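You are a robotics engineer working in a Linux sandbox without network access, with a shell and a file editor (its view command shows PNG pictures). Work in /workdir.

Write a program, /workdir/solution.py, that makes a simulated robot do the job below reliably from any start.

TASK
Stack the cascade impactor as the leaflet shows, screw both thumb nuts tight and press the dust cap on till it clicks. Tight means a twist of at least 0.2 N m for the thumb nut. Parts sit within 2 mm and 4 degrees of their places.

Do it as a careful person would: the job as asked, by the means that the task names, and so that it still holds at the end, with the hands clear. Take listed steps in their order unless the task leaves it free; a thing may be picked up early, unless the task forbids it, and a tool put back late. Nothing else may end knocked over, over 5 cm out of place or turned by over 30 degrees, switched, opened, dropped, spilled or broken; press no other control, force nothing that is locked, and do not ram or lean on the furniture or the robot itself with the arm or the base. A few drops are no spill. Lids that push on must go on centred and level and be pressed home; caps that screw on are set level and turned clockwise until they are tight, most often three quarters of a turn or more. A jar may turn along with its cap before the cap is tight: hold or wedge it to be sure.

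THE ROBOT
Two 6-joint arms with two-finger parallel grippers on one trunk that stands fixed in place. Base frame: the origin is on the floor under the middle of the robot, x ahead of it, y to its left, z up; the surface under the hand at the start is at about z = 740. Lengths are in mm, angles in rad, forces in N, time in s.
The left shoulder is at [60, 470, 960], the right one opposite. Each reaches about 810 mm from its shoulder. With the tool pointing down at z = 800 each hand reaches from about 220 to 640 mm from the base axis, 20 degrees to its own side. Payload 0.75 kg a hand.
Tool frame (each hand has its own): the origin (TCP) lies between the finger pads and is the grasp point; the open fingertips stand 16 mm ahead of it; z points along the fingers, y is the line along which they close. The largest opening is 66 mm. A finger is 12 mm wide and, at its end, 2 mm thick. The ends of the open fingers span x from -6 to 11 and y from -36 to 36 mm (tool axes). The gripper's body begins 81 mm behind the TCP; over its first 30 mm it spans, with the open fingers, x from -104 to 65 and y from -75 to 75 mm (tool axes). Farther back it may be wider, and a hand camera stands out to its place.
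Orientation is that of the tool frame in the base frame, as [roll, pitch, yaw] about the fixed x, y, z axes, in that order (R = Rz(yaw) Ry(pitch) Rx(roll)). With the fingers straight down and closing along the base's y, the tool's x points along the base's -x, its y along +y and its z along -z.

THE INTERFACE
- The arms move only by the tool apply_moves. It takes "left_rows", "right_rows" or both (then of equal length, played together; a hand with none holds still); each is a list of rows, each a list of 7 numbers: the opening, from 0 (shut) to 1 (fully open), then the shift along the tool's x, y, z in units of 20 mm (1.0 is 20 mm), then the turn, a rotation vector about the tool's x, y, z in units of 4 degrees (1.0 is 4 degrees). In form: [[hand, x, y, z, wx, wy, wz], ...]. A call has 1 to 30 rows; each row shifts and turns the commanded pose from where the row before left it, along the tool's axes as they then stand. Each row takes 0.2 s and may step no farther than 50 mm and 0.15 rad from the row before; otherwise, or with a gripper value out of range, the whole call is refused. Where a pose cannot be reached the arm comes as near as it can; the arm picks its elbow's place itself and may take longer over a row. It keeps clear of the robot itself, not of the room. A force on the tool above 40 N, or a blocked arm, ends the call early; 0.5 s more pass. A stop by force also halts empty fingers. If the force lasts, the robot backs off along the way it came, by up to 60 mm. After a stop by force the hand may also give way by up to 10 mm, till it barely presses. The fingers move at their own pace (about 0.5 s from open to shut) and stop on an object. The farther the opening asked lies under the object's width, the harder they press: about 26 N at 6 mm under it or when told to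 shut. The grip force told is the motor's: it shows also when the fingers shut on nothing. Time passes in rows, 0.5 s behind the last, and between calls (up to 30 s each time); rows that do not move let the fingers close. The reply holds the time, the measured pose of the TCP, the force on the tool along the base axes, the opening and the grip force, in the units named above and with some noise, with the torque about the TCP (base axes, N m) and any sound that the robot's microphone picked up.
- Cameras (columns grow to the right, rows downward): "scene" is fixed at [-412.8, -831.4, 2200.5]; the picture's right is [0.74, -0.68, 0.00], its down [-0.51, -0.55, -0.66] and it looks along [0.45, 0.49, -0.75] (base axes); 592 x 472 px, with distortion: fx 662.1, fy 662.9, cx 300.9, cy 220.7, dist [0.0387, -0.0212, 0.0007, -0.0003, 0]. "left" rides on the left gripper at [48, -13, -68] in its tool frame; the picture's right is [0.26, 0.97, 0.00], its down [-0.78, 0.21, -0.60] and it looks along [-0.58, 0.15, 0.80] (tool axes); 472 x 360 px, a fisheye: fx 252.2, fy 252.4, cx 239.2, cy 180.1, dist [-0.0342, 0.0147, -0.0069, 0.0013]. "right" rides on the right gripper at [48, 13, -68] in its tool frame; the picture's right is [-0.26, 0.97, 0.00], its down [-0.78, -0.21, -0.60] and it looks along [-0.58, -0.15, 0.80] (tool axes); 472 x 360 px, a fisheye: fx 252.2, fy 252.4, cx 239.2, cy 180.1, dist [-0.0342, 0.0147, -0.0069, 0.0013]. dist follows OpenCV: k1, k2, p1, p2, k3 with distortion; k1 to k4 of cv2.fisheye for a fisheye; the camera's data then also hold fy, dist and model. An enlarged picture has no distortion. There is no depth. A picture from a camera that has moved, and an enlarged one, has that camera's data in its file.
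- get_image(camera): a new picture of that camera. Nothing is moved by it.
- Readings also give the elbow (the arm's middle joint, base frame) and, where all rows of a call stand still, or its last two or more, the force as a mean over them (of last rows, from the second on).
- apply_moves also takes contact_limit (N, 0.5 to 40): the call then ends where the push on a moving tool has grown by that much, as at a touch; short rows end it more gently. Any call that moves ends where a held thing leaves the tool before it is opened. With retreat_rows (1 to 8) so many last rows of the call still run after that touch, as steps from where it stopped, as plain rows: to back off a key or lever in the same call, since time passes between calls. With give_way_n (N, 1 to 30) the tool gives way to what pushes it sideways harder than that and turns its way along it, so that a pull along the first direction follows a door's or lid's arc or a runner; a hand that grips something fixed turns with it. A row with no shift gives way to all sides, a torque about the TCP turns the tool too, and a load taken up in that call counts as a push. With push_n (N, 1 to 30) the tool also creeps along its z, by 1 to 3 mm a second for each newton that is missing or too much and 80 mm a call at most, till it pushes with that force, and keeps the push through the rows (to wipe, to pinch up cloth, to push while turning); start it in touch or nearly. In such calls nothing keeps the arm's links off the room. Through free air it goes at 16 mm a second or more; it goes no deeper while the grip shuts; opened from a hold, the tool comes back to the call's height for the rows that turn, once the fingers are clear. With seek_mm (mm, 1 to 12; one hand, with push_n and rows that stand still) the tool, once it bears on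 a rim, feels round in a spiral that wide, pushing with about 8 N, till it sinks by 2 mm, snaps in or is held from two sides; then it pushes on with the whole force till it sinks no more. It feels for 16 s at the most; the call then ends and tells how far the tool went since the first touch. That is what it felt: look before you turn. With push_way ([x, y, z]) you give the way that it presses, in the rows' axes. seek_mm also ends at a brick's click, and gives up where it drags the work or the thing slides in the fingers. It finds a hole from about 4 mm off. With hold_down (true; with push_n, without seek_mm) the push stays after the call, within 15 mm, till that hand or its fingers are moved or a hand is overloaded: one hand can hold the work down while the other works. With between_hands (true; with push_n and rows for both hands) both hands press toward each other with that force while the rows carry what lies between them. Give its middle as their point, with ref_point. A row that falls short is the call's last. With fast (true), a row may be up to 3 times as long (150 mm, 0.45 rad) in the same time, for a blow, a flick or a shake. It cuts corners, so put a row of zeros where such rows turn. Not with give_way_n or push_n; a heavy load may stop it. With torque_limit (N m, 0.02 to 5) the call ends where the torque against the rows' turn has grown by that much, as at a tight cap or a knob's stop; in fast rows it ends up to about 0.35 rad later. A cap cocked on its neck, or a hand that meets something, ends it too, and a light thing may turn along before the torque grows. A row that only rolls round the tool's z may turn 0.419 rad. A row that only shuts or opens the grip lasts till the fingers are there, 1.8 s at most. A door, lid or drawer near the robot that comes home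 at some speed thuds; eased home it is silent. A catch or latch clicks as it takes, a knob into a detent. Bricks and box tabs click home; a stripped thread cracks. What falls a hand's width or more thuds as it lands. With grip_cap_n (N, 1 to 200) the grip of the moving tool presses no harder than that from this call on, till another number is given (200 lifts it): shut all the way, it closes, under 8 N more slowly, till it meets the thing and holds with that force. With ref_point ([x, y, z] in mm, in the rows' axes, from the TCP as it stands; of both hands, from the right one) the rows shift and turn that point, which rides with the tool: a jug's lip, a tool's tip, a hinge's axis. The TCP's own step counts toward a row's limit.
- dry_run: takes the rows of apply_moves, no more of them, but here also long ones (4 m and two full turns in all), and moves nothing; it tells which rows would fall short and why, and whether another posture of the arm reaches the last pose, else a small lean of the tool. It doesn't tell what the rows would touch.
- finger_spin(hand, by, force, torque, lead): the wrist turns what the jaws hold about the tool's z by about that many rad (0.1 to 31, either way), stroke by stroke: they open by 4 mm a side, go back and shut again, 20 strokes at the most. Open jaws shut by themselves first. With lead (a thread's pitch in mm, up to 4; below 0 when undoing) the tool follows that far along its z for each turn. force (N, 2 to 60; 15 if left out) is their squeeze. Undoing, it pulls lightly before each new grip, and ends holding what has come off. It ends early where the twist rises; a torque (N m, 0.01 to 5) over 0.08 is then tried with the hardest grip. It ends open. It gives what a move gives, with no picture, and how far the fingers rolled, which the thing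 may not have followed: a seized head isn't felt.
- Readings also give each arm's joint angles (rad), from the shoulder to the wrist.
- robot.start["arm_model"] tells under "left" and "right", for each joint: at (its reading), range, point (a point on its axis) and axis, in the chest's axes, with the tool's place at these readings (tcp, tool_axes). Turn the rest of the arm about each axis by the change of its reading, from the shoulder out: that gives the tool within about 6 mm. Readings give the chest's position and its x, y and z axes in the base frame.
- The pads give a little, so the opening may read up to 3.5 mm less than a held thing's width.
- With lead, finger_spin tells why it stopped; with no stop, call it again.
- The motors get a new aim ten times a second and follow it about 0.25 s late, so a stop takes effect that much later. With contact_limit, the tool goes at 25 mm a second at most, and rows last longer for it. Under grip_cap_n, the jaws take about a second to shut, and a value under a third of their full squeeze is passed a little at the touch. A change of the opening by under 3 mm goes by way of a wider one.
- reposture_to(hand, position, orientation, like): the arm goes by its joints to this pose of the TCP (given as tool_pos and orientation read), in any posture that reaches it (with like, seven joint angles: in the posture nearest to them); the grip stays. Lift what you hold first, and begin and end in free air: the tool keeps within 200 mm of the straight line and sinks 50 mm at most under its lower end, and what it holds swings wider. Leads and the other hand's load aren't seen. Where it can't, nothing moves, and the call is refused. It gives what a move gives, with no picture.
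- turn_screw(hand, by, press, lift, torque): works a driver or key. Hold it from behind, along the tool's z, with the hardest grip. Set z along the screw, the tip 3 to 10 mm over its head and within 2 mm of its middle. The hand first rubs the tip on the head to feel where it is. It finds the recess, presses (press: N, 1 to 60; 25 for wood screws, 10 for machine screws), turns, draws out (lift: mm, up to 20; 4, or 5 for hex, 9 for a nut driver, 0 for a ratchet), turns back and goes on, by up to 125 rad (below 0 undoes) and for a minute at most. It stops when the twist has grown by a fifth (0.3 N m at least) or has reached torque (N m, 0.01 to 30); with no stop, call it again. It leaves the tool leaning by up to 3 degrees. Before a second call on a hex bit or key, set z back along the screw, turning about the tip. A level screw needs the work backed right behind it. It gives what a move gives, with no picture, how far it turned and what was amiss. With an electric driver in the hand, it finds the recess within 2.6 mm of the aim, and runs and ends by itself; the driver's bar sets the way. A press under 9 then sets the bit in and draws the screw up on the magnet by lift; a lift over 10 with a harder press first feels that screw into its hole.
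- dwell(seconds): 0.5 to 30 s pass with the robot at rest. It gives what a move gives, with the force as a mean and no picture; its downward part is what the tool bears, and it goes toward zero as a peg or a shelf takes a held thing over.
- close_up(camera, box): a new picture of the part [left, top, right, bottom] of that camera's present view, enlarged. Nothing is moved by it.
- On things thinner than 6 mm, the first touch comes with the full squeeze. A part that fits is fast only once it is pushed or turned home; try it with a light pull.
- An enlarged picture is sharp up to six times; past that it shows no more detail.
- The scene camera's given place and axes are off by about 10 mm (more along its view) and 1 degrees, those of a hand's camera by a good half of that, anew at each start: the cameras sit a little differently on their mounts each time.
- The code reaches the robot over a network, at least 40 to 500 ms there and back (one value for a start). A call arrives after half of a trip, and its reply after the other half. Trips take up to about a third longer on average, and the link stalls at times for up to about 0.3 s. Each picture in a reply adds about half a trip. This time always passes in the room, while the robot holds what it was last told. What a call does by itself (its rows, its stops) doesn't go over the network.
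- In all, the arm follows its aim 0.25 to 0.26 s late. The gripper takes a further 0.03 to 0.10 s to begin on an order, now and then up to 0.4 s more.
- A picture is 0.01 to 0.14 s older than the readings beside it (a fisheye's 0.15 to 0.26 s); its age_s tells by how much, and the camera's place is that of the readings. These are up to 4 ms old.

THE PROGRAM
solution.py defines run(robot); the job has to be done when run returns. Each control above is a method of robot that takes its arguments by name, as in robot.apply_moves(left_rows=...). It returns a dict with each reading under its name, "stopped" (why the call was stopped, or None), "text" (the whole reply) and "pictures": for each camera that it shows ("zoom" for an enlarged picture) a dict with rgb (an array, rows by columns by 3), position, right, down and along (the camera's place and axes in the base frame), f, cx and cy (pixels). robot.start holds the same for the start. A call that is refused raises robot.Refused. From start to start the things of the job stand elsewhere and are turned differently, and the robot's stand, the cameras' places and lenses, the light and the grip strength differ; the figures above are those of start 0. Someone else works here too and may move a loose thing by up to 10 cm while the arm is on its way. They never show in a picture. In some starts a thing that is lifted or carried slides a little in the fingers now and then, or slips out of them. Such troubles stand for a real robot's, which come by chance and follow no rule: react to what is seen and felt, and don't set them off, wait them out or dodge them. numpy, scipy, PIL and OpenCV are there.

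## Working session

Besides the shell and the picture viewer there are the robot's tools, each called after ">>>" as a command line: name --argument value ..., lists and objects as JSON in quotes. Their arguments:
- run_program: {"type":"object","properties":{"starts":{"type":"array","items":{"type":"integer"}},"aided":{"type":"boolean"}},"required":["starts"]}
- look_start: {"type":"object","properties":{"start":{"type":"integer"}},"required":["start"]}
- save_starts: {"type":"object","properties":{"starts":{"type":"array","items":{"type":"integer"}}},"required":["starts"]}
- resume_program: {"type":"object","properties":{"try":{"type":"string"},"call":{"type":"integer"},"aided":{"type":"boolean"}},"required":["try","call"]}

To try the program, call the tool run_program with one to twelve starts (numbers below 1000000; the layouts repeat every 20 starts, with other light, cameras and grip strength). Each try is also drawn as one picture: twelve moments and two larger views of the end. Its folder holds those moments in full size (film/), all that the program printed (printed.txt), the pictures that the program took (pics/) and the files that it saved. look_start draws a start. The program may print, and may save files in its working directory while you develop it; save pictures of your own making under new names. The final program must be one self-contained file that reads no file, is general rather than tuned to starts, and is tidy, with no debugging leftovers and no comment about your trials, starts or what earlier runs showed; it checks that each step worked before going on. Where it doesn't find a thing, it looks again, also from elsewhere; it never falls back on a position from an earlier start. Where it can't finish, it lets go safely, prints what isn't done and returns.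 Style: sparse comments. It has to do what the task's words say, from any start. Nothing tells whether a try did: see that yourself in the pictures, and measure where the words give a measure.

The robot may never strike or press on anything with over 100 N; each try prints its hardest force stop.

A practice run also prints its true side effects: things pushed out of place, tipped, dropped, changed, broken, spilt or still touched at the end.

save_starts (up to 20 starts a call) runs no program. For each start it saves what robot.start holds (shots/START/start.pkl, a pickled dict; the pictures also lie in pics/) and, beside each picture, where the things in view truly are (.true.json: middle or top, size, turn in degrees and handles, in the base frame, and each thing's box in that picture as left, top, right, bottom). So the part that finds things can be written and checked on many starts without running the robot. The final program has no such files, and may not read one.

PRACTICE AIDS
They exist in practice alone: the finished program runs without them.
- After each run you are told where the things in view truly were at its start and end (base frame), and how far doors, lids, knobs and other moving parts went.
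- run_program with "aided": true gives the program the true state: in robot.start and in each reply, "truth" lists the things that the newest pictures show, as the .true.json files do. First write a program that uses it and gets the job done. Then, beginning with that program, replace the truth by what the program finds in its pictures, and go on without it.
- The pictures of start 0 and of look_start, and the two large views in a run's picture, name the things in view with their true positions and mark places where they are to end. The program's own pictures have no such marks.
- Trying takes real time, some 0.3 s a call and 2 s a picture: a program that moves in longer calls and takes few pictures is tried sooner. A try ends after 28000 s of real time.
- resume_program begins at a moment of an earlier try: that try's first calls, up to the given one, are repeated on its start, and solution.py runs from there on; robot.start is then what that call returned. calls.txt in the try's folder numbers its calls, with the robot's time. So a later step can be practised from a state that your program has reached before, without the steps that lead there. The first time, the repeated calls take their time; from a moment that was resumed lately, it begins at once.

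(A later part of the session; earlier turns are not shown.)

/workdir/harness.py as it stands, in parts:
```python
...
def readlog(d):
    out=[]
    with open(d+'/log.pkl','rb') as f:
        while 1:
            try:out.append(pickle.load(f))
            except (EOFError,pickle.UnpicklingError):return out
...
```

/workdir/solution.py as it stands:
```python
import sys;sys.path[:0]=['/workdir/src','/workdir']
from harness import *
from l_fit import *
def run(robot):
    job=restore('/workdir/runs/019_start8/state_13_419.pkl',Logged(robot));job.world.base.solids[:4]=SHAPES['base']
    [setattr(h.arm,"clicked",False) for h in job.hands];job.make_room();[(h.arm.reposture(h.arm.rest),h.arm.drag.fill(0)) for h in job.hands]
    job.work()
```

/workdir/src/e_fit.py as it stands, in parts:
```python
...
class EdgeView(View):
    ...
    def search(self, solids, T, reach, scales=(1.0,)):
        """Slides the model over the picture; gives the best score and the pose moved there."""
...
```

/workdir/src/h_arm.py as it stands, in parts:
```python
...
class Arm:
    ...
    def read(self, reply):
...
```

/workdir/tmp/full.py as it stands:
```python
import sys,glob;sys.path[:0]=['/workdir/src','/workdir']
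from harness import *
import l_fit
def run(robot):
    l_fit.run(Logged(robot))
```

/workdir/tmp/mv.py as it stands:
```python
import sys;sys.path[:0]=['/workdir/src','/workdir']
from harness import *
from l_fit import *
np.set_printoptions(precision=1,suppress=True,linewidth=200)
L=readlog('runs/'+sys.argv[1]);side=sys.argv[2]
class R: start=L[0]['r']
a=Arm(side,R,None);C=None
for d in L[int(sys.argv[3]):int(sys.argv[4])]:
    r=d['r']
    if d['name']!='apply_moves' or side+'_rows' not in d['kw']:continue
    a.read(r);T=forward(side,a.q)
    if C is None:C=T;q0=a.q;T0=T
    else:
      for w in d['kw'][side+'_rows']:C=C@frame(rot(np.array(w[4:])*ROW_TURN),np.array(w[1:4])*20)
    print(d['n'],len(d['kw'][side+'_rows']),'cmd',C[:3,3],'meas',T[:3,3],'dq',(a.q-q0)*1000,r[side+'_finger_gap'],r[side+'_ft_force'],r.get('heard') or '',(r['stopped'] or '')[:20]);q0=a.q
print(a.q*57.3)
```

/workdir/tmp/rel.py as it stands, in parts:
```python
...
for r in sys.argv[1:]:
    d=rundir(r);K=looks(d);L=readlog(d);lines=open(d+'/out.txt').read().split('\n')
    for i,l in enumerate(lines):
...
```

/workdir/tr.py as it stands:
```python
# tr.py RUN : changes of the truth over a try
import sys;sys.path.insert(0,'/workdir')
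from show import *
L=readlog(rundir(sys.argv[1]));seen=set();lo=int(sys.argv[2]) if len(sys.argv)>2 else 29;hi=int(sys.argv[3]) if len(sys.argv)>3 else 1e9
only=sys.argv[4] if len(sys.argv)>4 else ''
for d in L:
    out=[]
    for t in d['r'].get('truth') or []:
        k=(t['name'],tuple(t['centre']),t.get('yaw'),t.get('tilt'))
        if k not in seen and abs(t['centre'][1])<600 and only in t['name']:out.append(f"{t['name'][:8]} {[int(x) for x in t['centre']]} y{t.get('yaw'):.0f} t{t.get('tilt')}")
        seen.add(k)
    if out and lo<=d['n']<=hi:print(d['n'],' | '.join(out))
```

```bash
cd /workdir && cp tmp/full.py solution.py && cat > sm.py <<'E'
# sm.py RUN : short summary of each try of a run
import sys,glob,re
from harness import readlog
for d in sorted(glob.glob(f'/workdir/runs/{sys.argv[1]}*'),key=lambda d:int(d.split('start')[-1])):
    try:o=open(d+'/out.txt').read().split('\n')
    except Exception as e:print(d,e);continue
    L=readlog(d);c=lambda k:sum(k in l for l in o)
    print('##',d.split('/')[-1],'calls',len(L),'wall %.0f'%(L[-1]['wall']-L[0]['wall']),'picks',c(' == '),'downs',c(' down '),'seats',c(' seat '),'wrings',c(' wring '),[(x['n'],x['r']['heard']) for x in L if x['r'].get('heard')])
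    for l in o:
        if re.search('SETBACK|STOP|BASE NOT|review|found',l):print('  ',re.sub(r"review .* lost",'lost',l)[:170])
E
```

```text
(no output)
```

>>> run_program --starts '[0,1,2,3,4,6]' --aided true

```text
start 0: the program ran to its end; ended at 3147 s after 1459 calls; force stops 0; side effects: none; picture: runs/021_start0/film.png
truly, at the start (base frame, mm): impactor base middle [441.0, 63.0, 834.0], turned -88.0 degrees; filter holder middle [566.0, -339.0, 748.0], turned -139.0 degrees; collection plate middle [363.0, -236.0, 748.0], turned 32.0 degrees; jet stage middle [497.0, 300.0, 749.0], turned -19.0 degrees; collection plate middle [438.0, 184.0, 748.0], turned -95.0 degrees; jet stage middle [296.0, -61.0, 749.0], turned -5.0 degrees; collection plate middle [270.0, 242.0, 748.0], turned -176.0 degrees; jet stage middle [339.0, 203.0, 749.0], turned -87.0 degrees; collection plate middle [302.0, 73.0, 748.0], turned 170.0 degrees; jet stage middle [376.0, -347.0, 749.0], turned 7.0 degrees; inlet cone middle [402.0, 333.0, 767.0], turned -3.0 degrees; yoke bar middle [410.0, -119.0, 744.0], turned -37.0 degrees; thumb nut middle [490.0, -417.0, 747.0], turned 107.0 degrees; thumb nut middle [264.0, -233.0, 747.0], turned 155.0 degrees; dust cap middle [454.0, -216.0, 748.0], turned 80.0 degrees; leaflet middle [575.0, -32.0, 888.0], turned -89.0 degrees
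truly, at the end (base frame, mm): impactor base middle [432.0, 59.0, 834.0], turned -84.0 degrees; filter holder middle [432.0, 60.0, 783.0], turned -123.0 degrees; collection plate middle [432.0, 59.0, 794.0], turned 107.0 degrees; jet stage middle [432.0, 59.0, 806.0], turned -54.0 degrees; collection plate middle [433.0, 59.0, 819.0], turned -113.0 degrees; jet stage middle [433.0, 59.0, 831.0], turned 60.0 degrees; collection plate middle [433.0, 59.0, 843.0], turned 88.0 degrees; jet stage middle [433.0, 59.0, 856.0], turned -131.0 degrees; collection plate middle [432.0, 60.0, 868.0], turned 93.0 degrees; jet stage middle [432.0, 60.0, 881.0], turned 73.0 degrees; inlet cone middle [431.0, 60.0, 913.0], turned -29.0 degrees; yoke bar middle [432.0, 59.0, 913.0], turned -85.0 degrees; thumb nut middle [436.0, 12.0, 925.0], turned 95.0 degrees; thumb nut middle [427.0, 107.0, 925.0], turned 174.0 degrees; dust cap middle [431.0, 60.0, 938.0], turned 115.0 degrees; impinger head middle [322.0, 720.0, 803.0], turned -90.0 degrees
collection plate: left arm stopped: stopped in row 10 (left hand): the held thing left the tool; the commanded pose is now the measured one
yoke bar: the yoke bar does not go on
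thumb nut: the thumb nut does not go on
thumb nut: the fingers missed the thumb nut
thumb nut: the thumb nut does not go on
The impactor is stacked, both nuts are tight and the cap is on.

start 1: the program ran to its end; ended at 1635 s after 816 calls; force stops 0; side effects: none; picture: runs/021_start1/film.png
truly, at the start (base frame, mm): impactor base middle [396.0, -98.0, 834.0], turned -11.0 degrees; filter holder middle [250.0, -470.0, 748.0], turned 11.0 degrees; collection plate middle [432.0, -286.0, 748.0], turned 88.0 degrees; jet stage middle [480.0, 32.0, 749.0], turned 177.0 degrees; collection plate middle [264.0, 7.0, 748.0], turned 65.0 degrees; jet stage middle [413.0, -213.0, 749.0], turned 15.0 degrees; collection plate middle [267.0, 216.0, 748.0], turned 90.0 degrees; jet stage middle [443.0, 203.0, 749.0], turned -60.0 degrees; collection plate middle [400.0, 29.0, 748.0], turned 110.0 degrees; jet stage middle [538.0, -387.0, 749.0], turned -119.0 degrees; inlet cone middle [405.0, 124.0, 767.0], turned -95.0 degrees; yoke bar middle [259.0, -122.0, 744.0], turned 94.0 degrees; thumb nut middle [307.0, -221.0, 747.0], turned -169.0 degrees; thumb nut middle [299.0, -318.0, 747.0], turned -39.0 degrees; dust cap middle [467.0, -345.0, 748.0], turned -145.0 degrees; leaflet middle [583.0, -80.0, 888.0], turned -90.0 degrees
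truly, at the end (base frame, mm): impactor base middle [397.0, -100.0, 834.0], turned -9.0 degrees; filter holder middle [397.0, -100.0, 783.0], turned -17.0 degrees; collection plate middle [397.0, -102.0, 843.0], turned 60.0 degrees; jet stage middle [397.0, -101.0, 806.0], turned -140.0 degrees; collection plate middle [397.0, -100.0, 794.0], turned 98.0 degrees; jet stage middle [397.0, -101.0, 831.0], turned 18.0 degrees; collection plate middle [397.0, -101.0, 819.0], turned 155.0 degrees; jet stage middle [397.0, -102.0, 856.0], turned -78.0 degrees; collection plate middle [397.0, -102.0, 868.0], turned 93.0 degrees; jet stage middle [397.0, -101.0, 881.0], turned -88.0 degrees; inlet cone middle [397.0, -101.0, 913.0], turned -104.0 degrees; yoke bar middle [397.0, -100.0, 913.0], turned -10.0 degrees; thumb nut middle [444.0, -108.0, 925.0], turned 175.0 degrees; thumb nut middle [350.0, -92.0, 925.0], turned -13.0 degrees; dust cap middle [397.0, -101.0, 938.0], turned -113.0 degrees
thumb nut: the fingers missed the thumb nut
thumb nut: the thumb nut does not go on
The impactor is stacked, both nuts are tight and the cap is on.

start 2: the program ran to its end; ended at 1389 s after 689 calls; force stops 0; side effects: none; picture: runs/021_start2/film.png
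truly, at the start (base frame, mm): impactor base middle [378.0, 24.0, 834.0], turned -153.0 degrees; filter holder middle [210.0, -167.0, 748.0], turned -61.0 degrees; collection plate middle [233.0, -289.0, 748.0], turned -90.0 degrees; jet stage middle [359.0, 392.0, 749.0], turned -70.0 degrees; collection plate middle [366.0, 300.0, 748.0], turned -166.0 degrees; jet stage middle [377.0, -346.0, 749.0], turned -100.0 degrees; collection plate middle [343.0, 196.0, 748.0], turned -93.0 degrees; jet stage middle [276.0, 325.0, 749.0], turned 89.0 degrees; collection plate middle [235.0, 184.0, 748.0], turned 152.0 degrees; jet stage middle [333.0, -159.0, 749.0], turned 44.0 degrees; inlet cone middle [491.0, 274.0, 767.0], turned 176.0 degrees; yoke bar middle [234.0, 67.0, 744.0], turned 62.0 degrees; thumb nut middle [378.0, -238.0, 747.0], turned -138.0 degrees; thumb nut middle [444.0, -242.0, 747.0], turned -144.0 degrees; dust cap middle [277.0, -87.0, 748.0], turned -70.0 degrees; leaflet middle [533.0, 20.0, 888.0], turned -90.0 degrees
truly, at the end (base frame, mm): impactor base middle [378.0, 25.0, 834.0], turned -154.0 degrees; filter holder middle [378.0, 24.0, 783.0], turned 166.0 degrees; collection plate middle [376.0, 23.0, 868.0], turned -132.0 degrees; jet stage middle [378.0, 24.0, 806.0], turned -62.0 degrees; collection plate middle [377.0, 24.0, 819.0], turned -138.0 degrees; jet stage middle [377.0, 24.0, 831.0], turned 58.0 degrees; collection plate middle [377.0, 23.0, 843.0], turned -70.0 degrees; jet stage middle [376.0, 23.0, 856.0], turned 132.0 degrees; collection plate middle [378.0, 24.0, 794.0], turned -141.0 degrees; jet stage middle [376.0, 22.0, 881.0], turned 41.0 degrees; inlet cone middle [375.0, 22.0, 913.0], turned 178.0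 degrees; yoke bar middle [359.0, 201.0, 744.0], turned 45.0 degrees; thumb nut middle [378.0, -238.0, 747.0], turned -138.0 degrees; thumb nut middle [444.0, -242.0, 747.0], turned -144.0 degrees; dust cap middle [277.0, -87.0, 748.0], turned -70.0 degrees; impinger head middle [272.0, 770.0, 803.0], turned -90.0 degrees
green stage: the green stage is not where it was
yoke bar: the base is not where it was
yoke bar: the base is not where it was
yoke bar: the base is not where it was
yoke bar: the base is not where it was
yoke bar: the base is not where it was
yoke bar: the base is not where it was
yoke bar: the base is not where it was
Not done: yoke bar, thumb nut, thumb nut, dust cap.

start 3: the program ran to its end; ended at 1759 s after 734 calls; force stops 0; side effects: none; picture: runs/021_start3/film.png
truly, at the start (base frame, mm): impactor base middle [434.0, -97.0, 834.0], turned -90.0 degrees; filter holder middle [401.0, -299.0, 748.0], turned -162.0 degrees; collection plate middle [428.0, 25.0, 748.0], turned -83.0 degrees; jet stage middle [537.0, 185.0, 749.0], turned -93.0 degrees; collection plate middle [332.0, -30.0, 748.0], turned -97.0 degrees; jet stage middle [366.0, -460.0, 749.0], turned 37.0 degrees; collection plate middle [431.0, 161.0, 748.0], turned -117.0 degrees; jet stage middle [306.0, 269.0, 749.0], turned 5.0 degrees; collection plate middle [258.0, 61.0, 748.0], turned -5.0 degrees; jet stage middle [313.0, -179.0, 749.0], turned -157.0 degrees; inlet cone middle [296.0, 146.0, 767.0], turned 85.0 degrees; yoke bar middle [254.0, -51.0, 744.0], turned -85.0 degrees; thumb nut middle [542.0, -340.0, 747.0], turned -9.0 degrees; thumb nut middle [336.0, -251.0, 747.0], turned 65.0 degrees; dust cap middle [487.0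, -236.0, 748.0], turned -110.0 degrees; leaflet middle [586.0, -81.0, 888.0], turned -89.0 degrees
truly, at the end (base frame, mm): impactor base middle [433.0, -93.0, 834.0], turned -93.0 degrees; filter holder middle [433.0, -93.0, 783.0], turned -108.0 degrees; collection plate middle [434.0, -94.0, 794.0], turned -88.0 degrees; jet stage middle [370.0, -193.0, 749.0], turned -169.0 degrees; collection plate middle [487.0, -284.0, 765.0], turned 92.0 degrees; jet stage middle [474.0, -284.0, 765.0], turned 93.0 degrees; collection plate middle [433.0, -255.0, 748.0], turned -179.0 degrees; jet stage middle [500.0, -284.0, 765.0], turned -86.0 degrees; collection plate middle [512.0, -283.0, 765.0], turned 92.0 degrees; jet stage middle [525.0, -283.0, 765.0], turned -87.0 degrees; inlet cone middle [506.0, -102.0, 773.0], turned 4.0 degrees; yoke bar middle [295.0, 40.0, 744.0], turned -45.0 degrees; thumb nut middle [542.0, -340.0, 747.0], turned -9.0 degrees; thumb nut middle [336.0, -251.0, 747.0], turned 65.0 degrees; dust cap middle [494.0, -318.0, 748.0], turned -96.0 degrees
yellow stage: the yellow stage has slid too far in the fingers
collection plate: the collection plate is not between the fingers
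yoke bar: the base is not where it was
yoke bar: the base is not where it was
yoke bar: the base is not where it was
yoke bar: the base is not where it was
yoke bar: the base is not where it was
yoke bar: the base is not where it was
yoke bar: the base is not where it was
Not done: yoke bar, thumb nut, thumb nut, dust cap.

start 4: the program ran to its end; ended at 1995 s after 929 calls; force stops 0; side effects: none; picture: runs/021_start4/film.png
truly, at the start (base frame, mm): impactor base middle [507.0, -69.0, 834.0], turned -89.0 degrees; filter holder middle [563.0, -395.0, 748.0], turned 64.0 degrees; collection plate middle [400.0, -458.0, 748.0], turned 67.0 degrees; jet stage middle [448.0, 159.0, 749.0], turned 168.0 degrees; collection plate middle [550.0, 165.0, 748.0], turned 79.0 degrees; jet stage middle [397.0, -143.0, 749.0], turned 53.0 degrees; collection plate middle [622.0, 214.0, 748.0], turned 3.0 degrees; jet stage middle [448.0, 278.0, 749.0], turned 117.0 degrees; collection plate middle [523.0, 90.0, 748.0], turned 89.0 degrees; jet stage middle [573.0, -190.0, 749.0], turned -92.0 degrees; inlet cone middle [441.0, 76.0, 767.0], turned 80.0 degrees; yoke bar middle [362.0, 15.0, 744.0], turned 69.0 degrees; thumb nut middle [525.0, -275.0, 747.0], turned 61.0 degrees; thumb nut middle [513.0, -196.0, 747.0], turned 28.0 degrees; dust cap middle [426.0, -325.0, 748.0], turned 31.0 degrees; leaflet middle [683.0, -80.0, 888.0], turned -90.0 degrees
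truly, at the end (base frame, mm): impactor base middle [495.0, -64.0, 834.0], turned -87.0 degrees; filter holder middle [496.0, -65.0, 783.0], turned 108.0 degrees; collection plate middle [496.0, -65.0, 794.0], turned 140.0 degrees; jet stage middle [497.0, -65.0, 806.0], turned 133.0 degrees; collection plate middle [498.0, -65.0, 844.0], turned 73.0 degrees; jet stage middle [497.0, -66.0, 831.0], turned 73.0 degrees; collection plate middle [497.0, -65.0, 869.0], turned -22.0 degrees; jet stage middle [497.0, -65.0, 856.0], turned 39.0 degrees; collection plate middle [497.0, -65.0, 819.0], turned 34.0 degrees; jet stage middle [497.0, -65.0, 881.0], turned -108.0 degrees; inlet cone middle [496.0, -64.0, 913.0], turned 64.0 degrees; yoke bar middle [496.0, -64.0, 913.0], turned 93.0 degrees; thumb nut middle [493.0, -17.0, 925.0], turned 55.0 degrees; thumb nut middle [498.0, -112.0, 925.0], turned 1.0 degrees; dust cap middle [496.0, -64.0, 938.0], turned 63.0 degrees; impinger head middle [306.0, 670.0, 803.0], turned -90.0 degrees
collection plate: the collection plate does not go in
thumb nut: the base is not where it was
The impactor is stacked, both nuts are tight and the cap is on.

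start 6: the program ran to its end; ended at 2227 s after 1110 calls; force stops 0; side effects: none; picture: runs/021_start6/film.png
truly, at the start (base frame, mm): impactor base middle [506.0, 61.0, 834.0], turned 169.0 degrees; filter holder middle [459.0, -369.0, 748.0], turned 17.0 degrees; collection plate middle [495.0, -170.0, 748.0], turned 101.0 degrees; jet stage middle [680.0, 280.0, 749.0], turned 151.0 degrees; collection plate middle [568.0, 311.0, 748.0], turned 113.0 degrees; jet stage middle [363.0, -210.0, 749.0], turned 31.0 degrees; collection plate middle [381.0, 124.0, 748.0], turned -76.0 degrees; jet stage middle [502.0, 224.0, 749.0], turned -63.0 degrees; collection plate middle [378.0, 230.0, 748.0], turned 175.0 degrees; jet stage middle [360.0, -380.0, 749.0], turned 11.0 degrees; inlet cone middle [424.0, 310.0, 767.0], turned -102.0 degrees; yoke bar middle [391.0, 15.0, 744.0], turned -88.0 degrees; thumb nut middle [489.0, -280.0, 747.0], turned -106.0 degrees; thumb nut middle [587.0, -351.0, 747.0], turned -54.0 degrees; dust cap middle [578.0, -119.0, 748.0], turned 103.0 degrees; leaflet middle [683.0, -13.0, 888.0], turned -91.0 degrees
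truly, at the end (base frame, mm): impactor base middle [522.0, 72.0, 834.0], turned 153.0 degrees; filter holder middle [522.0, 72.0, 783.0], turned -31.0 degrees; collection plate middle [522.0, 70.0, 844.0], turned 92.0 degrees; jet stage middle [522.0, 71.0, 806.0], turned 72.0 degrees; collection plate middle [522.0, 71.0, 794.0], turned 84.0 degrees; jet stage middle [522.0, 70.0, 831.0], turned -37.0 degrees; collection plate middle [522.0, 70.0, 819.0], turned -64.0 degrees; jet stage middle [522.0, 70.0, 856.0], turned -70.0 degrees; collection plate middle [522.0, 71.0, 869.0], turned 165.0 degrees; jet stage middle [522.0, 71.0, 881.0], turned -54.0 degrees; inlet cone middle [522.0, 72.0, 913.0], turned -140.0 degrees; yoke bar middle [523.0, 72.0, 913.0], turned 152.0 degrees; thumb nut middle [480.0, 94.0, 925.0], turned -120.0 degrees; thumb nut middle [565.0, 50.0, 925.0], turned -26.0 degrees; dust cap middle [522.0, 72.0, 938.0], turned 164.0 degrees
blue stage: the blue stage is not where it was
blue stage: the blue stage is not where it was
thumb nut: the base is not where it was
thumb nut: the base is not where it was
thumb nut: the thumb nut does not go on
dust cap: the base is not where it was
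The impactor is stacked, both nuts are tight and the cap is on.
```

```bash
cd /workdir && export OMP_NUM_THREADS=1 && python sm.py 021 | grep -v "found \[\]" | grep -v "lost \[\]" | awk '!s[$2 $3 $4 $5 $6 $7 $8 $9 r]++ || /##/ {print} /##/ {r=$2}'
```

```text
## 021_start0 calls 1460 wall 3442 picks 20 downs 37 seats 14 wrings 8 [(1454, 'snap')]
   115 SETBACK collection plate left arm stopped: stopped in row 10 (left hand): the held thing left the tool; the commanded pose is now the measured one
   396 SETBACK yoke bar the yoke bar does not go on
   486 BASE NOT SEEN
   530 SETBACK thumb nut the thumb nut does not go on
   640 SETBACK thumb nut the fingers missed the thumb nut
   673 lost ['thumb nut']
   673 found [('thumb nut', False, array([434. , -78.3,   0.8]))]
## 021_start1 calls 817 wall 1750 picks 18 downs 19 seats 14 wrings 2 [(809, 'snap')]
   442 SETBACK thumb nut the fingers missed the thumb nut
   474 lost ['thumb nut']
   474 found [('thumb nut', False, array([ 302.9, -222.9,   -0. ]))]
   546 BASE NOT SEEN
   576 SETBACK thumb nut the thumb nut does not go on
## 021_start2 calls 690 wall 1092 picks 22 downs 10 seats 10 wrings 0 []
   158 SETBACK green stage the green stage is not where it was
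   190 lost ['green stage']
   190 found [('green stage', True, array([317.5, 103.1,   0. ]))]
   375 BASE NOT SEEN
   375 SETBACK yoke bar the base is not where it was
## 021_start3 calls 735 wall 1284 picks 21 downs 11 seats 11 wrings 0 []
   205 SETBACK yellow stage the yellow stage has slid too far in the fingers
   271 SETBACK collection plate the collection plate is not between the fingers
   303 lost ['collection plate']
   303 found [('collection plate', True, array([323.9,  55.5,   0. ]))]
   384 BASE NOT SEEN
   410 SETBACK yoke bar the base is not where it was
   449 lost ['dust cap']
   449 found [('dust cap', True, array([ 500.9, -315. ,   -0. ]))]
## 021_start4 calls 930 wall 2078 picks 17 downs 19 seats 14 wrings 2 [(923, 'snap')]
   225 BASE NOT SEEN
   276 SETBACK collection plate the collection plate does not go in
   709 SETBACK thumb nut the base is not where it was
   742 lost ['thumb nut']
   742 found [('thumb nut', False, array([ 521.6, -273.3,   -0. ]))]
## 021_start6 calls 1111 wall 2227 picks 20 downs 19 seats 14 wrings 2 [(1106, 'snap')]
   73 SETBACK blue stage the blue stage is not where it was
   106 lost ['blue stage']
   106 found [('blue stage', True, array([688.3, 271.2,  -0. ]))]
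   140 found [('blue stage', True, array([715.6, 365.7,  -0. ]))]
   372 BASE NOT SEEN
   372 SETBACK thumb nut the base is not where it was
   728 lost ['thumb nut']
   728 found [('thumb nut', False, array([339. , 101.5,   0.9]))]
   826 SETBACK thumb nut the thumb nut does not go on
   1032 SETBACK dust cap the base is not where it was
```

```bash
cd /workdir && export OMP_NUM_THREADS=1 && grep -vE " (look|turned) " runs/021_start3/out.txt | awk '$1>150 && $1<380' | cut -c1-150
```

```text
151 == green stage right [5.1 0.6 3.4] [-60.   -0.8  57.    0.    2.9]
158 at grip [ 0.  -0.2  0.7  2.5 -3.8 -1.4]
161 load [0.59, 0.61, 0.59] [-0.2 -0.  -0.7 -0.1 -0.5  0.1] 48.6
163 load [0.6, 0.59, 0.59] [-0.5  0.3 -1.1  0.6 -2.7 -0.9] 48.6
165 load [0.62, 0.57, 0.57] [ 0.3  0.2 -0.5 -0.  -0.1  0. ] 48.6
168 above [ 0.6 -0.2  7.   1.2 -0.6  0.1] [ 1.2  1.5 -2. ]
169 down [ 0.4  0.5  1.4  3.3 -3.5  1.7] [ 0.6 -0.7 -0.8]
171 load [0.33, 0.54, 0.5] [ 0.8 -1.7  2.5  0.2  0.3 -0.2] 53.7
171 seat [ 0.2 -0.9 -0.4] [-0.1 -0.2]
172 == collection plate right [7.6 1.5 5. ] [-30.   -2.2  47.    0.    0.8]
179 at grip [-0.1 -0.5  0.   2.9  4.   3.8]
182 load [0.52, 0.64, 0.55] [-0.6 -0.1 -0.8 -0.2  0.8  0.2] 49.0
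184 load [0.68, 0.69, 0.67] [ 0.1  0.1 -0.1 -0.  -0.   0.1] 49.0
186 load [0.68, 0.68, 0.49] [ 0.3  0.1 -0.4  0.   0.1 -0. ] 49.0
187 above [ 0.5 -0.2  6.9  2.9  0.8  2.9] [ 0.6  1.5 -0.7]
188 down [-0.2 -0.  -0.   5.2  1.   3.2] [-0.4 -1.5 -1. ]
190 load [0.65, 0.64, 0.53] [ 1.1  0.8 -0.9 -0.   0.6  0. ] 53.7
190 seat [-0.   0.4 -0.4] [ 0.7 -0.3]
192 == yellow stage left [8.9 1.4 4.8] [100.   -2.2  52.    0.   12.6]
200 at grip [ 0.2 -0.6  0.5 -1.3  0.1  3.8]
203 load [0.73, 0.73, 0.72] [ 0.2  0.1 -0.4  0.2 -0.  -0.2] 49.0
205 load [0.69, 0.69, 0.57] [ 0.2 -0.  -0.1 -0.1 -0.1  0.1] 49.0
205 SETBACK yellow stage the yellow stage has slid too far in the fingers
209 load [0.71, 0.71, 0.53] [ 0. -0. -0. -0.  0.  0.] 49.0
244 review [('red stage', 6), ('yellow stage', 7), ('yoke bar', 5), ('dust cap', 4), ('base', 8), ('inlet cone', 6), ('collection plate', 5), ('thumb 
244 found []
244 == yellow stage right [4.7 0.5 3.4] [20.  -1.5 57.   0.   0.6]
253 at grip [ 0.3  0.5  0.4 -1.1 -1.4  1.3]
256 load [0.53, 0.58, 0.56] [-1.4 -0.  -1.4  0.2 -3.3 -0.3] 49.0
258 load [0.57, 0.58, 0.58] [ 0.1 -0.  -0.1  0.  -0.1 -0. ] 49.0
260 load [0.59, 0.58, 0.58] [-0.2 -0.   0.1 -0.  -0.1  0. ] 49.0
261 above [ 0.3  0.4  8.1 -2.6  1.5 -1.4] [ 0.  -1.  -0.6]
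262 down [ 0.8  1.3  2.1  3.4 -3.9  2.9] [ 0.9  2.2 -0.2]
264 load [0.52, 0.6, 0.52] [ 2.1 -0.   1.7  0.2  0.5 -0.2] 53.7
264 seat [ 0.6 -0.6 -0.3] [ 0.4 -0.2]
267 == collection plate left [0.5 0.1 0.1] [-40.  -20.    0.    0.    0.1]
271 SETBACK collection plate the collection plate is not between the fingers
303 review [('red stage', 5), ('yoke bar', 6), ('dust cap', 5), ('base', 7), ('inlet cone', 4), ('collection plate', 0), ('thumb nut', 4), ('thumb nut
303 found [('collection plate', True, array([323.9,  55.5,   0. ]))]
303 == collection plate left [0.1 0.  0. ] [-70. -70.   0.   0.   0.]
310 at grip [-0.1  0.3  0.2  1.   0.4  0.7]
313 load [0.7, 0.7, 0.7] [ 0.   0.1 -0.2 -0.6 -0.2 -0. ] 49.0
315 load [0.7, 0.7, 0.7] [-0.   0.   0.  -0.2 -0.1 -0. ] 49.0
320 == collection plate right [7.4 1.9 4.3] [40.  -1.9 47.   0.   3.9]
329 at grip [-0.1 -0.  -0.4 -2.   1.5 -3.9]
332 load [0.65, 0.66, 0.52] [-0.5 -0.1  0.3 -0.  -0.3  0. ] 48.6
334 load [0.64, 0.64, 0.59] [ 0.1  0.1 -0.1 -0.1  0.2  0.1] 48.6
336 load [0.66, 0.66, 0.62] [-0.3 -0.1  0.3  0.  -0.1 -0. ] 48.6
341 above [ 0.4  0.2  7.5  2.6 -3.3  1.6] [ 0.8  1.3 -0.9]
342 down [-0.2  0.6  0.4  3.  -3.2  3.6] [ 0.7  1.4 -0.3]
344 load [0.67, 0.69, 0.64] [ 1.4  1.3 -0.9  0.   1.1 -0. ] 53.4
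344 seat [1.  1.6 0. ] [ 0.9 -0.4]
345 == red stage right [5.2 0.4 3.3] [-70.   -3.2  47.    0.    4. ]
352 at grip [ 0.1 -0.2 -0.1 -4.1 -0.2 -2.8]
355 load [0.73, 0.73, 0.47] [ 0.3  0.  -1.1 -0.   0.4  0. ] 49.0
357 load [0.7, 0.71, 0.5] [ 0.  -0.1 -0.1 -0.1  0.   0.1] 49.0
359 load [0.7, 0.69, 0.53] [ 0.  0. -0.  0. -0. -0.] 49.0
365 above [ 0.7  1.3  7.7  1.7 -2.4  3.5] [ 0.   1.7 -1.4]
366 down [-0.1  0.7 -0.2  0.7 -2.5  3.9] [-0.1  0.5 -1. ]
368 load [0.6, 0.65, 0.47] [ 0.3  1.7 -0.4 -0.1  0.4  0.1] 53.7
368 seat [ 0.7  0.6 -0.1] [ 0.2 -0.4]
370 == inlet cone left [7.  0.4 4.1] [ 80.  -14.2  47.    0.   12. ]
377 at grip [ 0.7 -0.1  0.3  3.3 -1.7 -2.5]
```

```bash
cd /workdir && export OMP_NUM_THREADS=1 && grep -vE " (turned) " runs/021_start3/out.txt | awk '$1>=377 && $1<412' | cut -c1-150; python tr.py 021_start3 378 412 | cut -c1-330 | head -20; python tmp/mv.py 021_start3 left 379 396
```

```text
377 at grip [ 0.7 -0.1  0.3  3.3 -1.7 -2.5]
380 load [0.65, 0.64, 0.58] [ 0.5  0.  -0.8 -0.   0.9  0. ] 48.6
380 look left [] 0 [-0. -0.  0.  0. -0. -0.]
382 load [0.71, 0.71, 0.68] [-0.2 -0.1  0.3  0.4 -0.  -0.5] 48.6
382 look left [] 3 [-0.1 -0.   0.3  3.1 -1.9  0.3]
384 load [0.73, 0.73, 0.72] [-0.  -0.   0.  -0.  -0.1  0. ] 48.6
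384 look left ['base'] 1 [-0.2 -0.  -0.2 -0.4  1.3 -0.8]
384 BASE NOT SEEN
390 above [ 0.3 -0.8  9.2 -5.2 -9.2 -6.5] [ 0.7 -1.7  1.2]
391 down [-0.7  0.4 -9.7  8.3  3.3 -1.4] [-2.2  4.  -1.9]
393 look left ['base'] 0 [ 0.  -0.   0.  -0.1  0.   0. ]
393 BASE NOT SEEN
393 load [0.18, 0.3, 0.21] [-0.6  5.7  5.5  0.3  0.9 -0.3] 54.4
393 seat [  4.   -2.5 -12. ] [ 1.2 -0.4]
396 == yoke bar right [4.6 1.4 2.4] [274.7 265.5   0.    0.    0.3]
399 look right [] 2 [-0.   0.5 -0.3 -2.6  1.2 -0.2]
401 look right [] 1 [ 0.1  0.  -0.1 -0.1 -0.1  0. ]
405 at grip [ 0.2 -1.   0.4  1.4 -3.1  2.4]
408 load [0.93, 0.93, 0.93] [ 0.4 -0.1 -0.2  0.7 -0.1  0.1] 25.5
408 look right [] 0 [-0. -0.  0. -0.  0.  0.]
410 load [0.9, 0.9, 0.9] [ 0.   0.1 -0.1 -0.1  0.1  0. ] 25.5
410 look right ['base'] 0 [-0.  -0.   0.1 -0.2  0.   0. ]
410 BASE NOT SEEN
410 SETBACK yoke bar the base is not where it was
378 inlet co [297, 146, 768] y85 t0
379 inlet co [297, 146, 803] y85 t0
381 inlet co [377, -76, 917] y-9 t0
383 filter h [433, -94, 783] y-106 t0 | jet stag [439, -94, 816] y-105 t25 | collecti [456, -97, 848] y-71 t25 | jet stag [450, -96, 837] y94 t25 | collecti [444, -95, 827] y-173 t25 | jet stag [461, -99, 859] y-87 t25 | collecti [467, -100, 870] y-46 t25 | jet stag [473, -101, 881] y-89 t25 | inlet co [433, -95, 923] y-9 t1
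385 jet stag [439, -94, 816] y-105 t26 | collecti [456, -98, 848] y-71 t26 | jet stag [451, -96, 838] y94 t26 | collecti [445, -95, 827] y-173 t26 | jet stag [462, -99, 859] y-87 t26 | collecti [468, -100, 870] y-46 t26 | jet stag [474, -101, 881] y-89 t26 | inlet co [434, -94, 923] y-9 t1
386 collecti [457, -98, 848] y-71 t26 | jet stag [451, -96, 838] y93 t26 | jet stag [462, -99, 859] y-88 t26 | inlet co [435, -94, 922] y-9 t1
387 jet stag [463, -99, 859] y-88 t26 | jet stag [474, -102, 881] y-89 t26
388 collecti [456, -97, 848] y-71 t26 | jet stag [450, -96, 837] y93 t26 | collecti [467, -100, 870] y-46 t26 | jet stag [473, -101, 881] y-90 t26 | inlet co [435, -94, 926] y-9 t2
389 jet stag [474, -101, 881] y-90 t26 | inlet co [434, -94, 923] y-9 t2
390 collecti [469, -100, 870] y-46 t26 | jet stag [475, -102, 881] y-90 t26 | inlet co [434, -94, 922] y-10 t2
391 filter h [433, -94, 783] y-108 t0 | collecti [433, -94, 794] y-89 t0 | jet stag [370, -191, 750] y-174 t2 | collecti [486, -262, 765] y-86 t90 | jet stag [473, -264, 765] y94 t90 | collecti [431, -252, 749] y172 t3 | jet stag [498, -262, 765] y-87 t90 | collecti [511, -261, 765] y-87 t90 | jet stag [525, -261, 765] y-88 t90 
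392 impactor [433, -93, 834] y-93 t0 | filter h [433, -93, 783] y-108 t0 | collecti [434, -94, 794] y-88 t0 | jet stag [370, -193, 749] y-169 t0 | collecti [487, -284, 765] y92 t90 | jet stag [474, -284, 765] y93 t90 | collecti [433, -255, 748] y-179 t0 | jet stag [500, -284, 765] y-86 t90 | collecti [512, -283, 765] y92 t90 | j
406 yoke bar [254, -51, 745] y-85 t0
407 yoke bar [254, -50, 780] y-86 t0
409 yoke bar [408, -91, 955] y-92 t0
412 yoke bar [408, -91, 956] y-92 t1
379 10 cmd [299.1 147.  801.9] meas [299.1 147.  801.9] dq [0. 0. 0. 0. 0. 0.] 48.6 [1.6, -3.1, -1.9]  
381 21 cmd [380.4 -71.3 925.1] meas [378.9 -67.8 909.8] dq [-100.6 -115.9 -191.   420.3 -724.7 1262.8] 48.6 [1.4, -3.9, -3.2]  
383 15 cmd [437.6 -86.6 919.7] meas [435.4 -86.7 915.8] dq [  83.8  163.6 -328.4  -88.5   36.9  204.8] 48.6 [-0.1, 0.5, -1.5]  
385 5 cmd [437.8 -86.5 916. ] meas [436.1 -86.6 915.4] dq [  0.1  -0.1   4.2   7.5  -4.5 -10.7] 48.6 [2.2, -6.0, -0.1]  
386 5 cmd [437.9 -86.1 915.1] meas [436.7 -85.8 914.9] dq [ 1.1 -0.2  1.9  1.   0.3  2.6] 48.6 [-0.5, 2.0, 0.1]  
387 5 cmd [437.9 -86.  914.4] meas [436.9 -85.9 914.8] dq [-0.  -0.5  2.3  3.  -2.9 -7.3] 48.6 [-0.8, 1.1, 1.9]  
388 5 cmd [437.8 -85.8 913.7] meas [436.8 -86.1 918.1] dq [-0.5 -2.  -6.7 -2.4  6.3  6.1] 48.6 [-5.5, 10.0, -0.2]  
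389 6 cmd [437.7 -85.8 912.4] meas [436.8 -85.9 915.4] dq [ 0.1  1.5  6.1  3.3 -5.  -4.8] 48.6 [-4.6, 10.0, -0.1]  
390 5 cmd [437.7 -85.6 911.5] meas [436.9 -86.2 914.7] dq [-0.   0.   3.2  2.6 -4.6  2.2] 48.6 [0.7, -1.7, 1.2]  
391 10 cmd [437.7 -85.5 903.5] meas [435.9 -84.9 895.9] dq [ -0.2  23.3  11.    3.1  -8.9 -17.9] 48.3 [-2.2, 4.0, -1.9]  
392 2 cmd [437.7 -85.5 903.5] meas [433.7 -86.2 896.8] dq [-3.9 -1.4 -0.4 -0.6  1.8  2.8] 54.4 [-1.5, 4.1, -1.3]  
394 12 cmd [379.9 -70.2 922.8] meas [379.1 -70.3 919.4] dq [ -82.4 -191.8  292.7   71.8  -12.3 -167.1] 54.4 [2.1, -6.2, 0.5]  
395 30 cmd [ 309.5  415.4 1007.2] meas [ 312.   414.7 1006.3] dq [ 953.4 -965.3  913.7 -753.8  530.9 1719. ] 54.4 [4.6, -1.0, -0.2]  
[-16.4 -11.3 113.6   5.2  88.   16. ]
```

```bash
cd /workdir && export OMP_NUM_THREADS=1 && python tr.py 021_start0 108 120 | cut -c1-200; grep -vE " (turned|look|load|nut|press|above|at grip) " runs/021_start0/out.txt | awk '$1>=100 && $1<1460' | grep -v "found\|review" | cut -c1-130 | awk '$1<160 || $1>330'
```

```text
108 collecti [441, 63, 794] y105 t0 | jet stag [440, 63, 806] y-57 t0
115 collecti [438, 178, 748] y-118 t0
105 down [  1.1  -1.5   2.5  -9.2 -10.9   3.9] [-0.1 -0.6  1.8]
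107 seat [0.3 0.3 0.2] [0.1 0.2]
108 == collection plate left [6.4 1.8 4.1] [10.   2.6 52.   0.   0.1]
115 SETBACK collection plate left arm stopped: stopped in row 10 (left hand): the held thing left the tool; the commanded pose is 
147 == collection plate left [8.  2.3 5. ] [ 0.   2.3 47.   0.   1.6]
342 sight 0.7 0.63 [ 0.1 -0.  -0.   0.  -0.  -0. ]
342 sight 0.35 0.13 [-1.9  0.4 -0.  -0.  -0.  -4.1]
345 down [ 1.   0.7 20.6 -0.7  0.5  3.4] [-0.2 -0.9 -0.2]
352 down [  2.2  -2.7  20.2 -15.4  -6.2   7.6] [ 1.4 -0.6  5. ]
355 sight 0.72 0.56 [ 0.   0.1 -0.   0.  -0.  -0. ]
355 sight 0.76 0.17 [-0.4 -0.7  0.   0.   0.  -0.8]
361 down [ 0.3 -0.6 23.9 -5.2  0.6  0.7] [-0.1  0.  -1.4]
368 down [  1.   -0.5  19.6 -17.5  -1.1   7. ] [-3.3  3.1  4.5]
371 sight 0.79 0.54 [ 0. -0. -0.  0. -0. -0.]
371 sight 0.62 0.2 [-0.1 -0.4  0.   0.   0.  -0.1]
374 down [-0.2  0.2 22.3 -0.7  6.1  0.6] [-0.8  0.3 -2.5]
376 down [  0.9  -0.4  19.8 -16.3  -1.9   0.8] [-2.4  4.4  5.9]
379 sight 0.75 0.56 [-0.   0.1 -0.   0.  -0.  -0. ]
379 sight 0.72 0.19 [-0.   0.1  0.   0.   0.  -0.1]
386 down [-0.2  1.  22.6  3.8  2.6 -2.5] [ 0.7  0.2 -1.9]
393 down [  0.7  -0.   19.5 -14.6   2.5   3.8] [-3.7  4.4  6.6]
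396 SETBACK yoke bar the yoke bar does not go on
434 == yoke bar left [4.8 0.3 3.2] [89.3 91.5  0.   0.   0.7]
446 sight 0.65 0.84 [ 0.8 -0.1  0.   0.  -0.  -0. ]
446 sight 0.36 0.38 [ 0.7 -0.4  0.   0.   0.   1.2]
450 down [ 0.1 -0.3 21.4 -1.1 -1.4 -1.7] [-0.1 -0.6 -1.3]
453 down [ -0.4   0.3  20.6 -10.4 -14.1  -0.7] [-1.7  1.2  3.8]
456 sight 0.65 0.84 [ 0.1 -0.2 -0.   0.   0.  -0. ]
456 sight 0.51 0.36 [-0.4 -1.  -0.   0.1 -0.  -0.8]
461 down [-0.7  0.6 22.3  3.9  0.9 -1.3] [-3.5  4.4 -3.2]
465 down [ -0.    0.4  20.4  -9.4 -12.   -0.4] [ 2.9 -2.4 10.9]
468 sight 0.62 0.85 [ 0.2  0.1  0.   0.  -0.   0. ]
468 sight 0.36 0.34 [ 0.8 -0.7  0.   0.   0.   1.7]
476 down [-1.7  1.  14.6 16.1 16.   2.3] [ 2.3 -1.4 -3.7]
483 down [-2.3  1.5  4.7 11.4 12.6  0.6] [-0.5  0.7 -2.8]
486 BASE NOT SEEN
486 seat [0.4 1.7 0.6] [0.2 0.6]
500 sight 0.75 0.36 [-0.1 -0.1  0.   0.   0.  -0.2]
504 down [  1.1   1.6   9.8   5.7 -11.5   5.1] [2.  4.7 3.6]
507 sight 0.7 0.4 [-0.3 -0.2 -0.   0.  -0.  -0.8]
510 down [  1.    1.6  10.1   7.9 -12.5   3.1] [2.1 2.6 2. ]
513 sight 0.71 0.4 [-0.5 -0.3 -0.   0.  -0.  -1. ]
520 down [  0.5   1.9  10.3   3.5 -17.4   7.4] [0.2 1.4 4.4]
523 sight 0.73 0.39 [-0.2 -0.1  0.  -0.  -0.  -0.4]
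527 down [  0.9   1.1  10.2   2.3 -11.9   5.6] [1.1 2.6 2.6]
583 sight 0.73 0.37 [-0.3 -0.1 -0.   0.  -0.  -0.6]
589 down [ 1.8  0.1  7.   4.8 -9.9 -5.3] [0.9 2.9 4.7]
591 seat [-0.5  1.5  7.6] [-0.4 -0.9]
592 screw left [  20.  -352.5 -472.5]
673 screw left [  20.  -352.5 -472.5]
846 wring [ 5.  8.  6. 15. 23. 17. 19. 17. 19. 14. 13. 11.  5. 16. 22. 19. 25. 20. 23. 26. 24. 19. 27. 25. 23. 27. 26. 28. 24.]
950 wring [ 3.  2.  8. 17. 13. 15. 15.  7.  9. 18. 25. 27. 27. 32. 36. 31. 28. 35. 33. 24. 29. 22. 17. 14. 12. 11.  7.  3.  4.]
964 sight 0.58 0.33 [ 0.   1.5  0.  -0.   0.  -0.4]
967 down [ 0.5  1.4 10.9 15.3 -5.  -1.4] [1.2 2.5 3. ]
970 sight 0.59 0.31 [-0.1  0.2  0.  -0.  -0.   0.2]
978 down [ 1.5  0.1 11.9 16.3 -3.5 -8.5] [0.3 0.5 2.6]
981 sight 0.64 0.3 [-0.5  0.5  0.  -0.  -0.   0.9]
989 down [ 0.3 -0.1 10.7  7.9 -0.4 -4.7] [-1.3 -1.9  3. ]
992 sight 0.6 0.3 [-0.5  1.1  0.  -0.  -0.   0.9]
999 down [ 0.5  0.6 10.7  8.8 -6.1 -2. ] [-3.2 -4.   3.1]
1054 sight 0.74 0.72 [-0.4  0.2 -0.  -0.  -0.2  0.8]
1062 down [ 0.3  0.2  7.3 -3.6  1.7 -2.4] [-1.4  2.3  5.9]
1064 seat [1.5 0.8 7.7] [0.2 1.1]
1065 screw left [   0. -330. -480.]
1209 wring [ 4.  4.  1.  2.  5. 13. 15. 20. 20. 23. 32. 28. 25. 26. 25. 22. 21. 19. 15. 15. 18. 15. 12.  6.  8.  3.  3. 13. 16.]
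1250 wring [ 5.  5.  1.  7.  5.  0.  5. 12. 15. 20. 23. 25. 28. 30. 24. 22. 26. 20. 17. 16. 18. 13. 13. 11. 11.  8.  5.  2. 10.]
1289 wring [-2.  3. -1.  7. 10.  8.  6.  8. 10. 17. 17. 20. 29. 29. 29. 28. 23. 21. 19. 17. 22. 18. 16. 13. 12.  5.  7.  1.  2.]
1332 wring [-1. -4.  3. 16. 12. 14.  5.  4.  2.  3.  7. 16. 18. 24. 27. 29. 28. 21. 24. 25. 19. 16. 20. 11. 12. 11.  3.  7.  1.]
1375 wring [-3.  0.  0. 17. 14. 15.  9.  7.  6. -2.  4. 14. 13. 19. 24. 32. 29. 26. 27. 20. 20. 22. 20. 16. 18. 13.  9.  5.  6.]
1414 wring [ 0.  1.  3. 13. 13. 12.  9.  8.  2.  3.  5. 10. 14. 17. 24. 31. 32. 31. 26. 23. 18. 23. 18. 18. 16. 13. 12.  8.  7.]
1417 == dust cap right [3.  0.5 1.4] [-20.  375.1  45.    0.    1.3]
1428 sight 0.64 0.47 [ 0.1  0.4 -0.  -0.  -0.   0. ]
1436 down [ 1.4 -0.1  0.4 -0.5 -2.1  0.7] [ 0.3 -0.1 -1.2]
1438 seat [-0.1 -0.6  0.7] [-1.3 -0.4]
```

```bash
cd /workdir && export OMP_NUM_THREADS=1 && cat > tmp/ny.py <<'E'
import sys;sys.path[:0]=['/workdir/src','/workdir']
from harness import *
import numpy as np
from scipy.spatial.transform import Rotation as R
L=readlog('runs/'+sys.argv[1]);side=sys.argv[2];out=[];last=None
for d in L[int(sys.argv[3]):int(sys.argv[4])]:
    r=d['r']
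    if d['name']!='apply_moves' or r[side+'_finger_gap']>28:
        if out:print(n0,F,' '.join(out));out=[]
        continue
    tr=r.get('truth') or [];p=np.array(r[side+'_tool_pos'])
    nut=min((t for t in tr if 'nut' in t['name']),key=lambda t:np.linalg.norm(p-t['centre']));b=[t for t in tr if 'base' in t['name']][0]
    if not out:n0,F=d['n'],r[side+'_finger_force']
    y=int((nut['yaw']-b['yaw'])%360)
    out.append((f"[{y}]" if y!=last else '')+f"{r[side+'_ft_torque'][2]*100:.0f}");last=y
E
python tmp/ny.py 021_start0 left 780 955; echo; python tmp/ny.py 021_start0 left 1150 1416; for s in 1 4 6; do grep -E "wring|screw" runs/021_start$s/out.txt; done
```

```text
781 24.4 [209]11 [207]26
789 22.5 1 28
796 23.1 0 [206]26
802 23.1 2 25
807 23.5 7 [205]24
812 23.7 8 [204]27
820 22.7 0 15 23 [203]17 19 17 [202]19 14 13 11 5 16 22 [201]19 [200]25 20 [198]23 [197]26 [196]24 [195]19 [193]27 [192]25 [191]23 [189]27 [188]26 [187]28 [186]24
851 24.0 3 [182]14 [181]24
858 23.8 1 21
866 23.1 [182]-1 16
874 22.5 9 16
882 23.5 6 20
890 23.6 -1 17
898 23.5 -1 [181]12
905 22.8 [182]-2 17
913 24.6 1 21
924 23.2 -3 17 13 15 15 7 9 18 [181]25 27 [180]27 32 36 31 28 35 33 24 29 22 17 14 12 11 7 3 4

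1150 26.3 [154]4 [132]5
1157 20.8 2 [102]2 [72]5 [49]1 [27]2 [4]1 [342]4
1170 20.7 3 [312]6 [283]11 [269]20
1183 23.0 -4 2 5 13 15 20 20 23 [268]32 28 25 26 [267]25 22 21 19 15 15 18 15 12 6 8 3 3 13 16
1214 22.1 7 16 [266]15 21
1224 23.6 1 7 5 0 5 12 15 20 23 25 28 [265]30 24 22 26 20 17 16 [264]18 13 13 11 11 8 5 2 10
1253 21.4 3 14 17 31
1263 24.0 -1 7 10 8 6 8 10 [263]17 17 20 29 29 29 28 [262]23 21 19 17 22 18 16 13 12 5 7 1 2
1294 24.4 [263]1 17 [262]24
1306 24.2 2 16 12 14 5 4 2 3 7 16 18 24 27 29 28 21 24 [261]25 19 16 20 11 12 11 3 7 1
1337 24.9 1 16 21
1349 23.5 0 17 14 15 9 7 6 -2 4 14 13 19 24 32 [260]29 26 27 20 20 22 20 16 18 13 9 5 6
1380 23.9 4 24
1388 24.0 [259]5 13 13 12 9 8 2 3 5 10 14 17 24 31 32 31 26 23 18 [258]23 18 18 16 13 12 8 7
335 screw right [   0.  -247.5 -397.5]
474 screw right [   0.  -247.5 -397.5]
531 wring [ 1.  3. -1. 24. 28. 26. 24. 22. 33. 38. 36. 35. 35. 31. 31. 33. 31. 28. 19. 24. 23. 19. 12. 15. 16.  7.  7. 10. 16.]
635 screw right [   0. -240. -390.]
785 wring [ 2.  2.  3. 21. 21. 19. 12. 15.  9.  6. 13. 16. 18. 22. 25. 29. 34. 33. 35. 34. 39. 45. 38. 33. 29. 26. 29. 19. 27.]
442 screw right [  10. -255. -375.]
623 wring [ 2.  2.  2. 16. 11. 11.  5.  5.  9. 12. 18. 17. 23. 20. 24. 22. 25. 23. 21. 22. 23. 22. 28. 38. 32. 28. 25. 26. 25.]
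645 screw right [  30. -270. -360.]
742 screw right [  30. -270. -360.]
895 wring [ 6.  4.  4. 61. 76.]
434 screw left [ 30.   -7.5 -75. ]
728 screw left [ 40.   -0.  -67.5]
772 wring [ 8.  5.  8. 35. 22. 26. 24. 27. 23. 34. 36. 36. 30. 25. 27. 19. 29. 27. 26. 21. 18. 25. 15. 10. 12. 15. 21. 24. 36.]
882 screw left [  10. -330. -480.]
1016 wring [ 7.  2.  2. 24. 25. 29. 20. 15. 21. 22. 26. 25. 22. 30. 33. 29. 31. 19. 21. 27. 27. 23. 20. 17.  9. 10. 10. 11. 13.]
```

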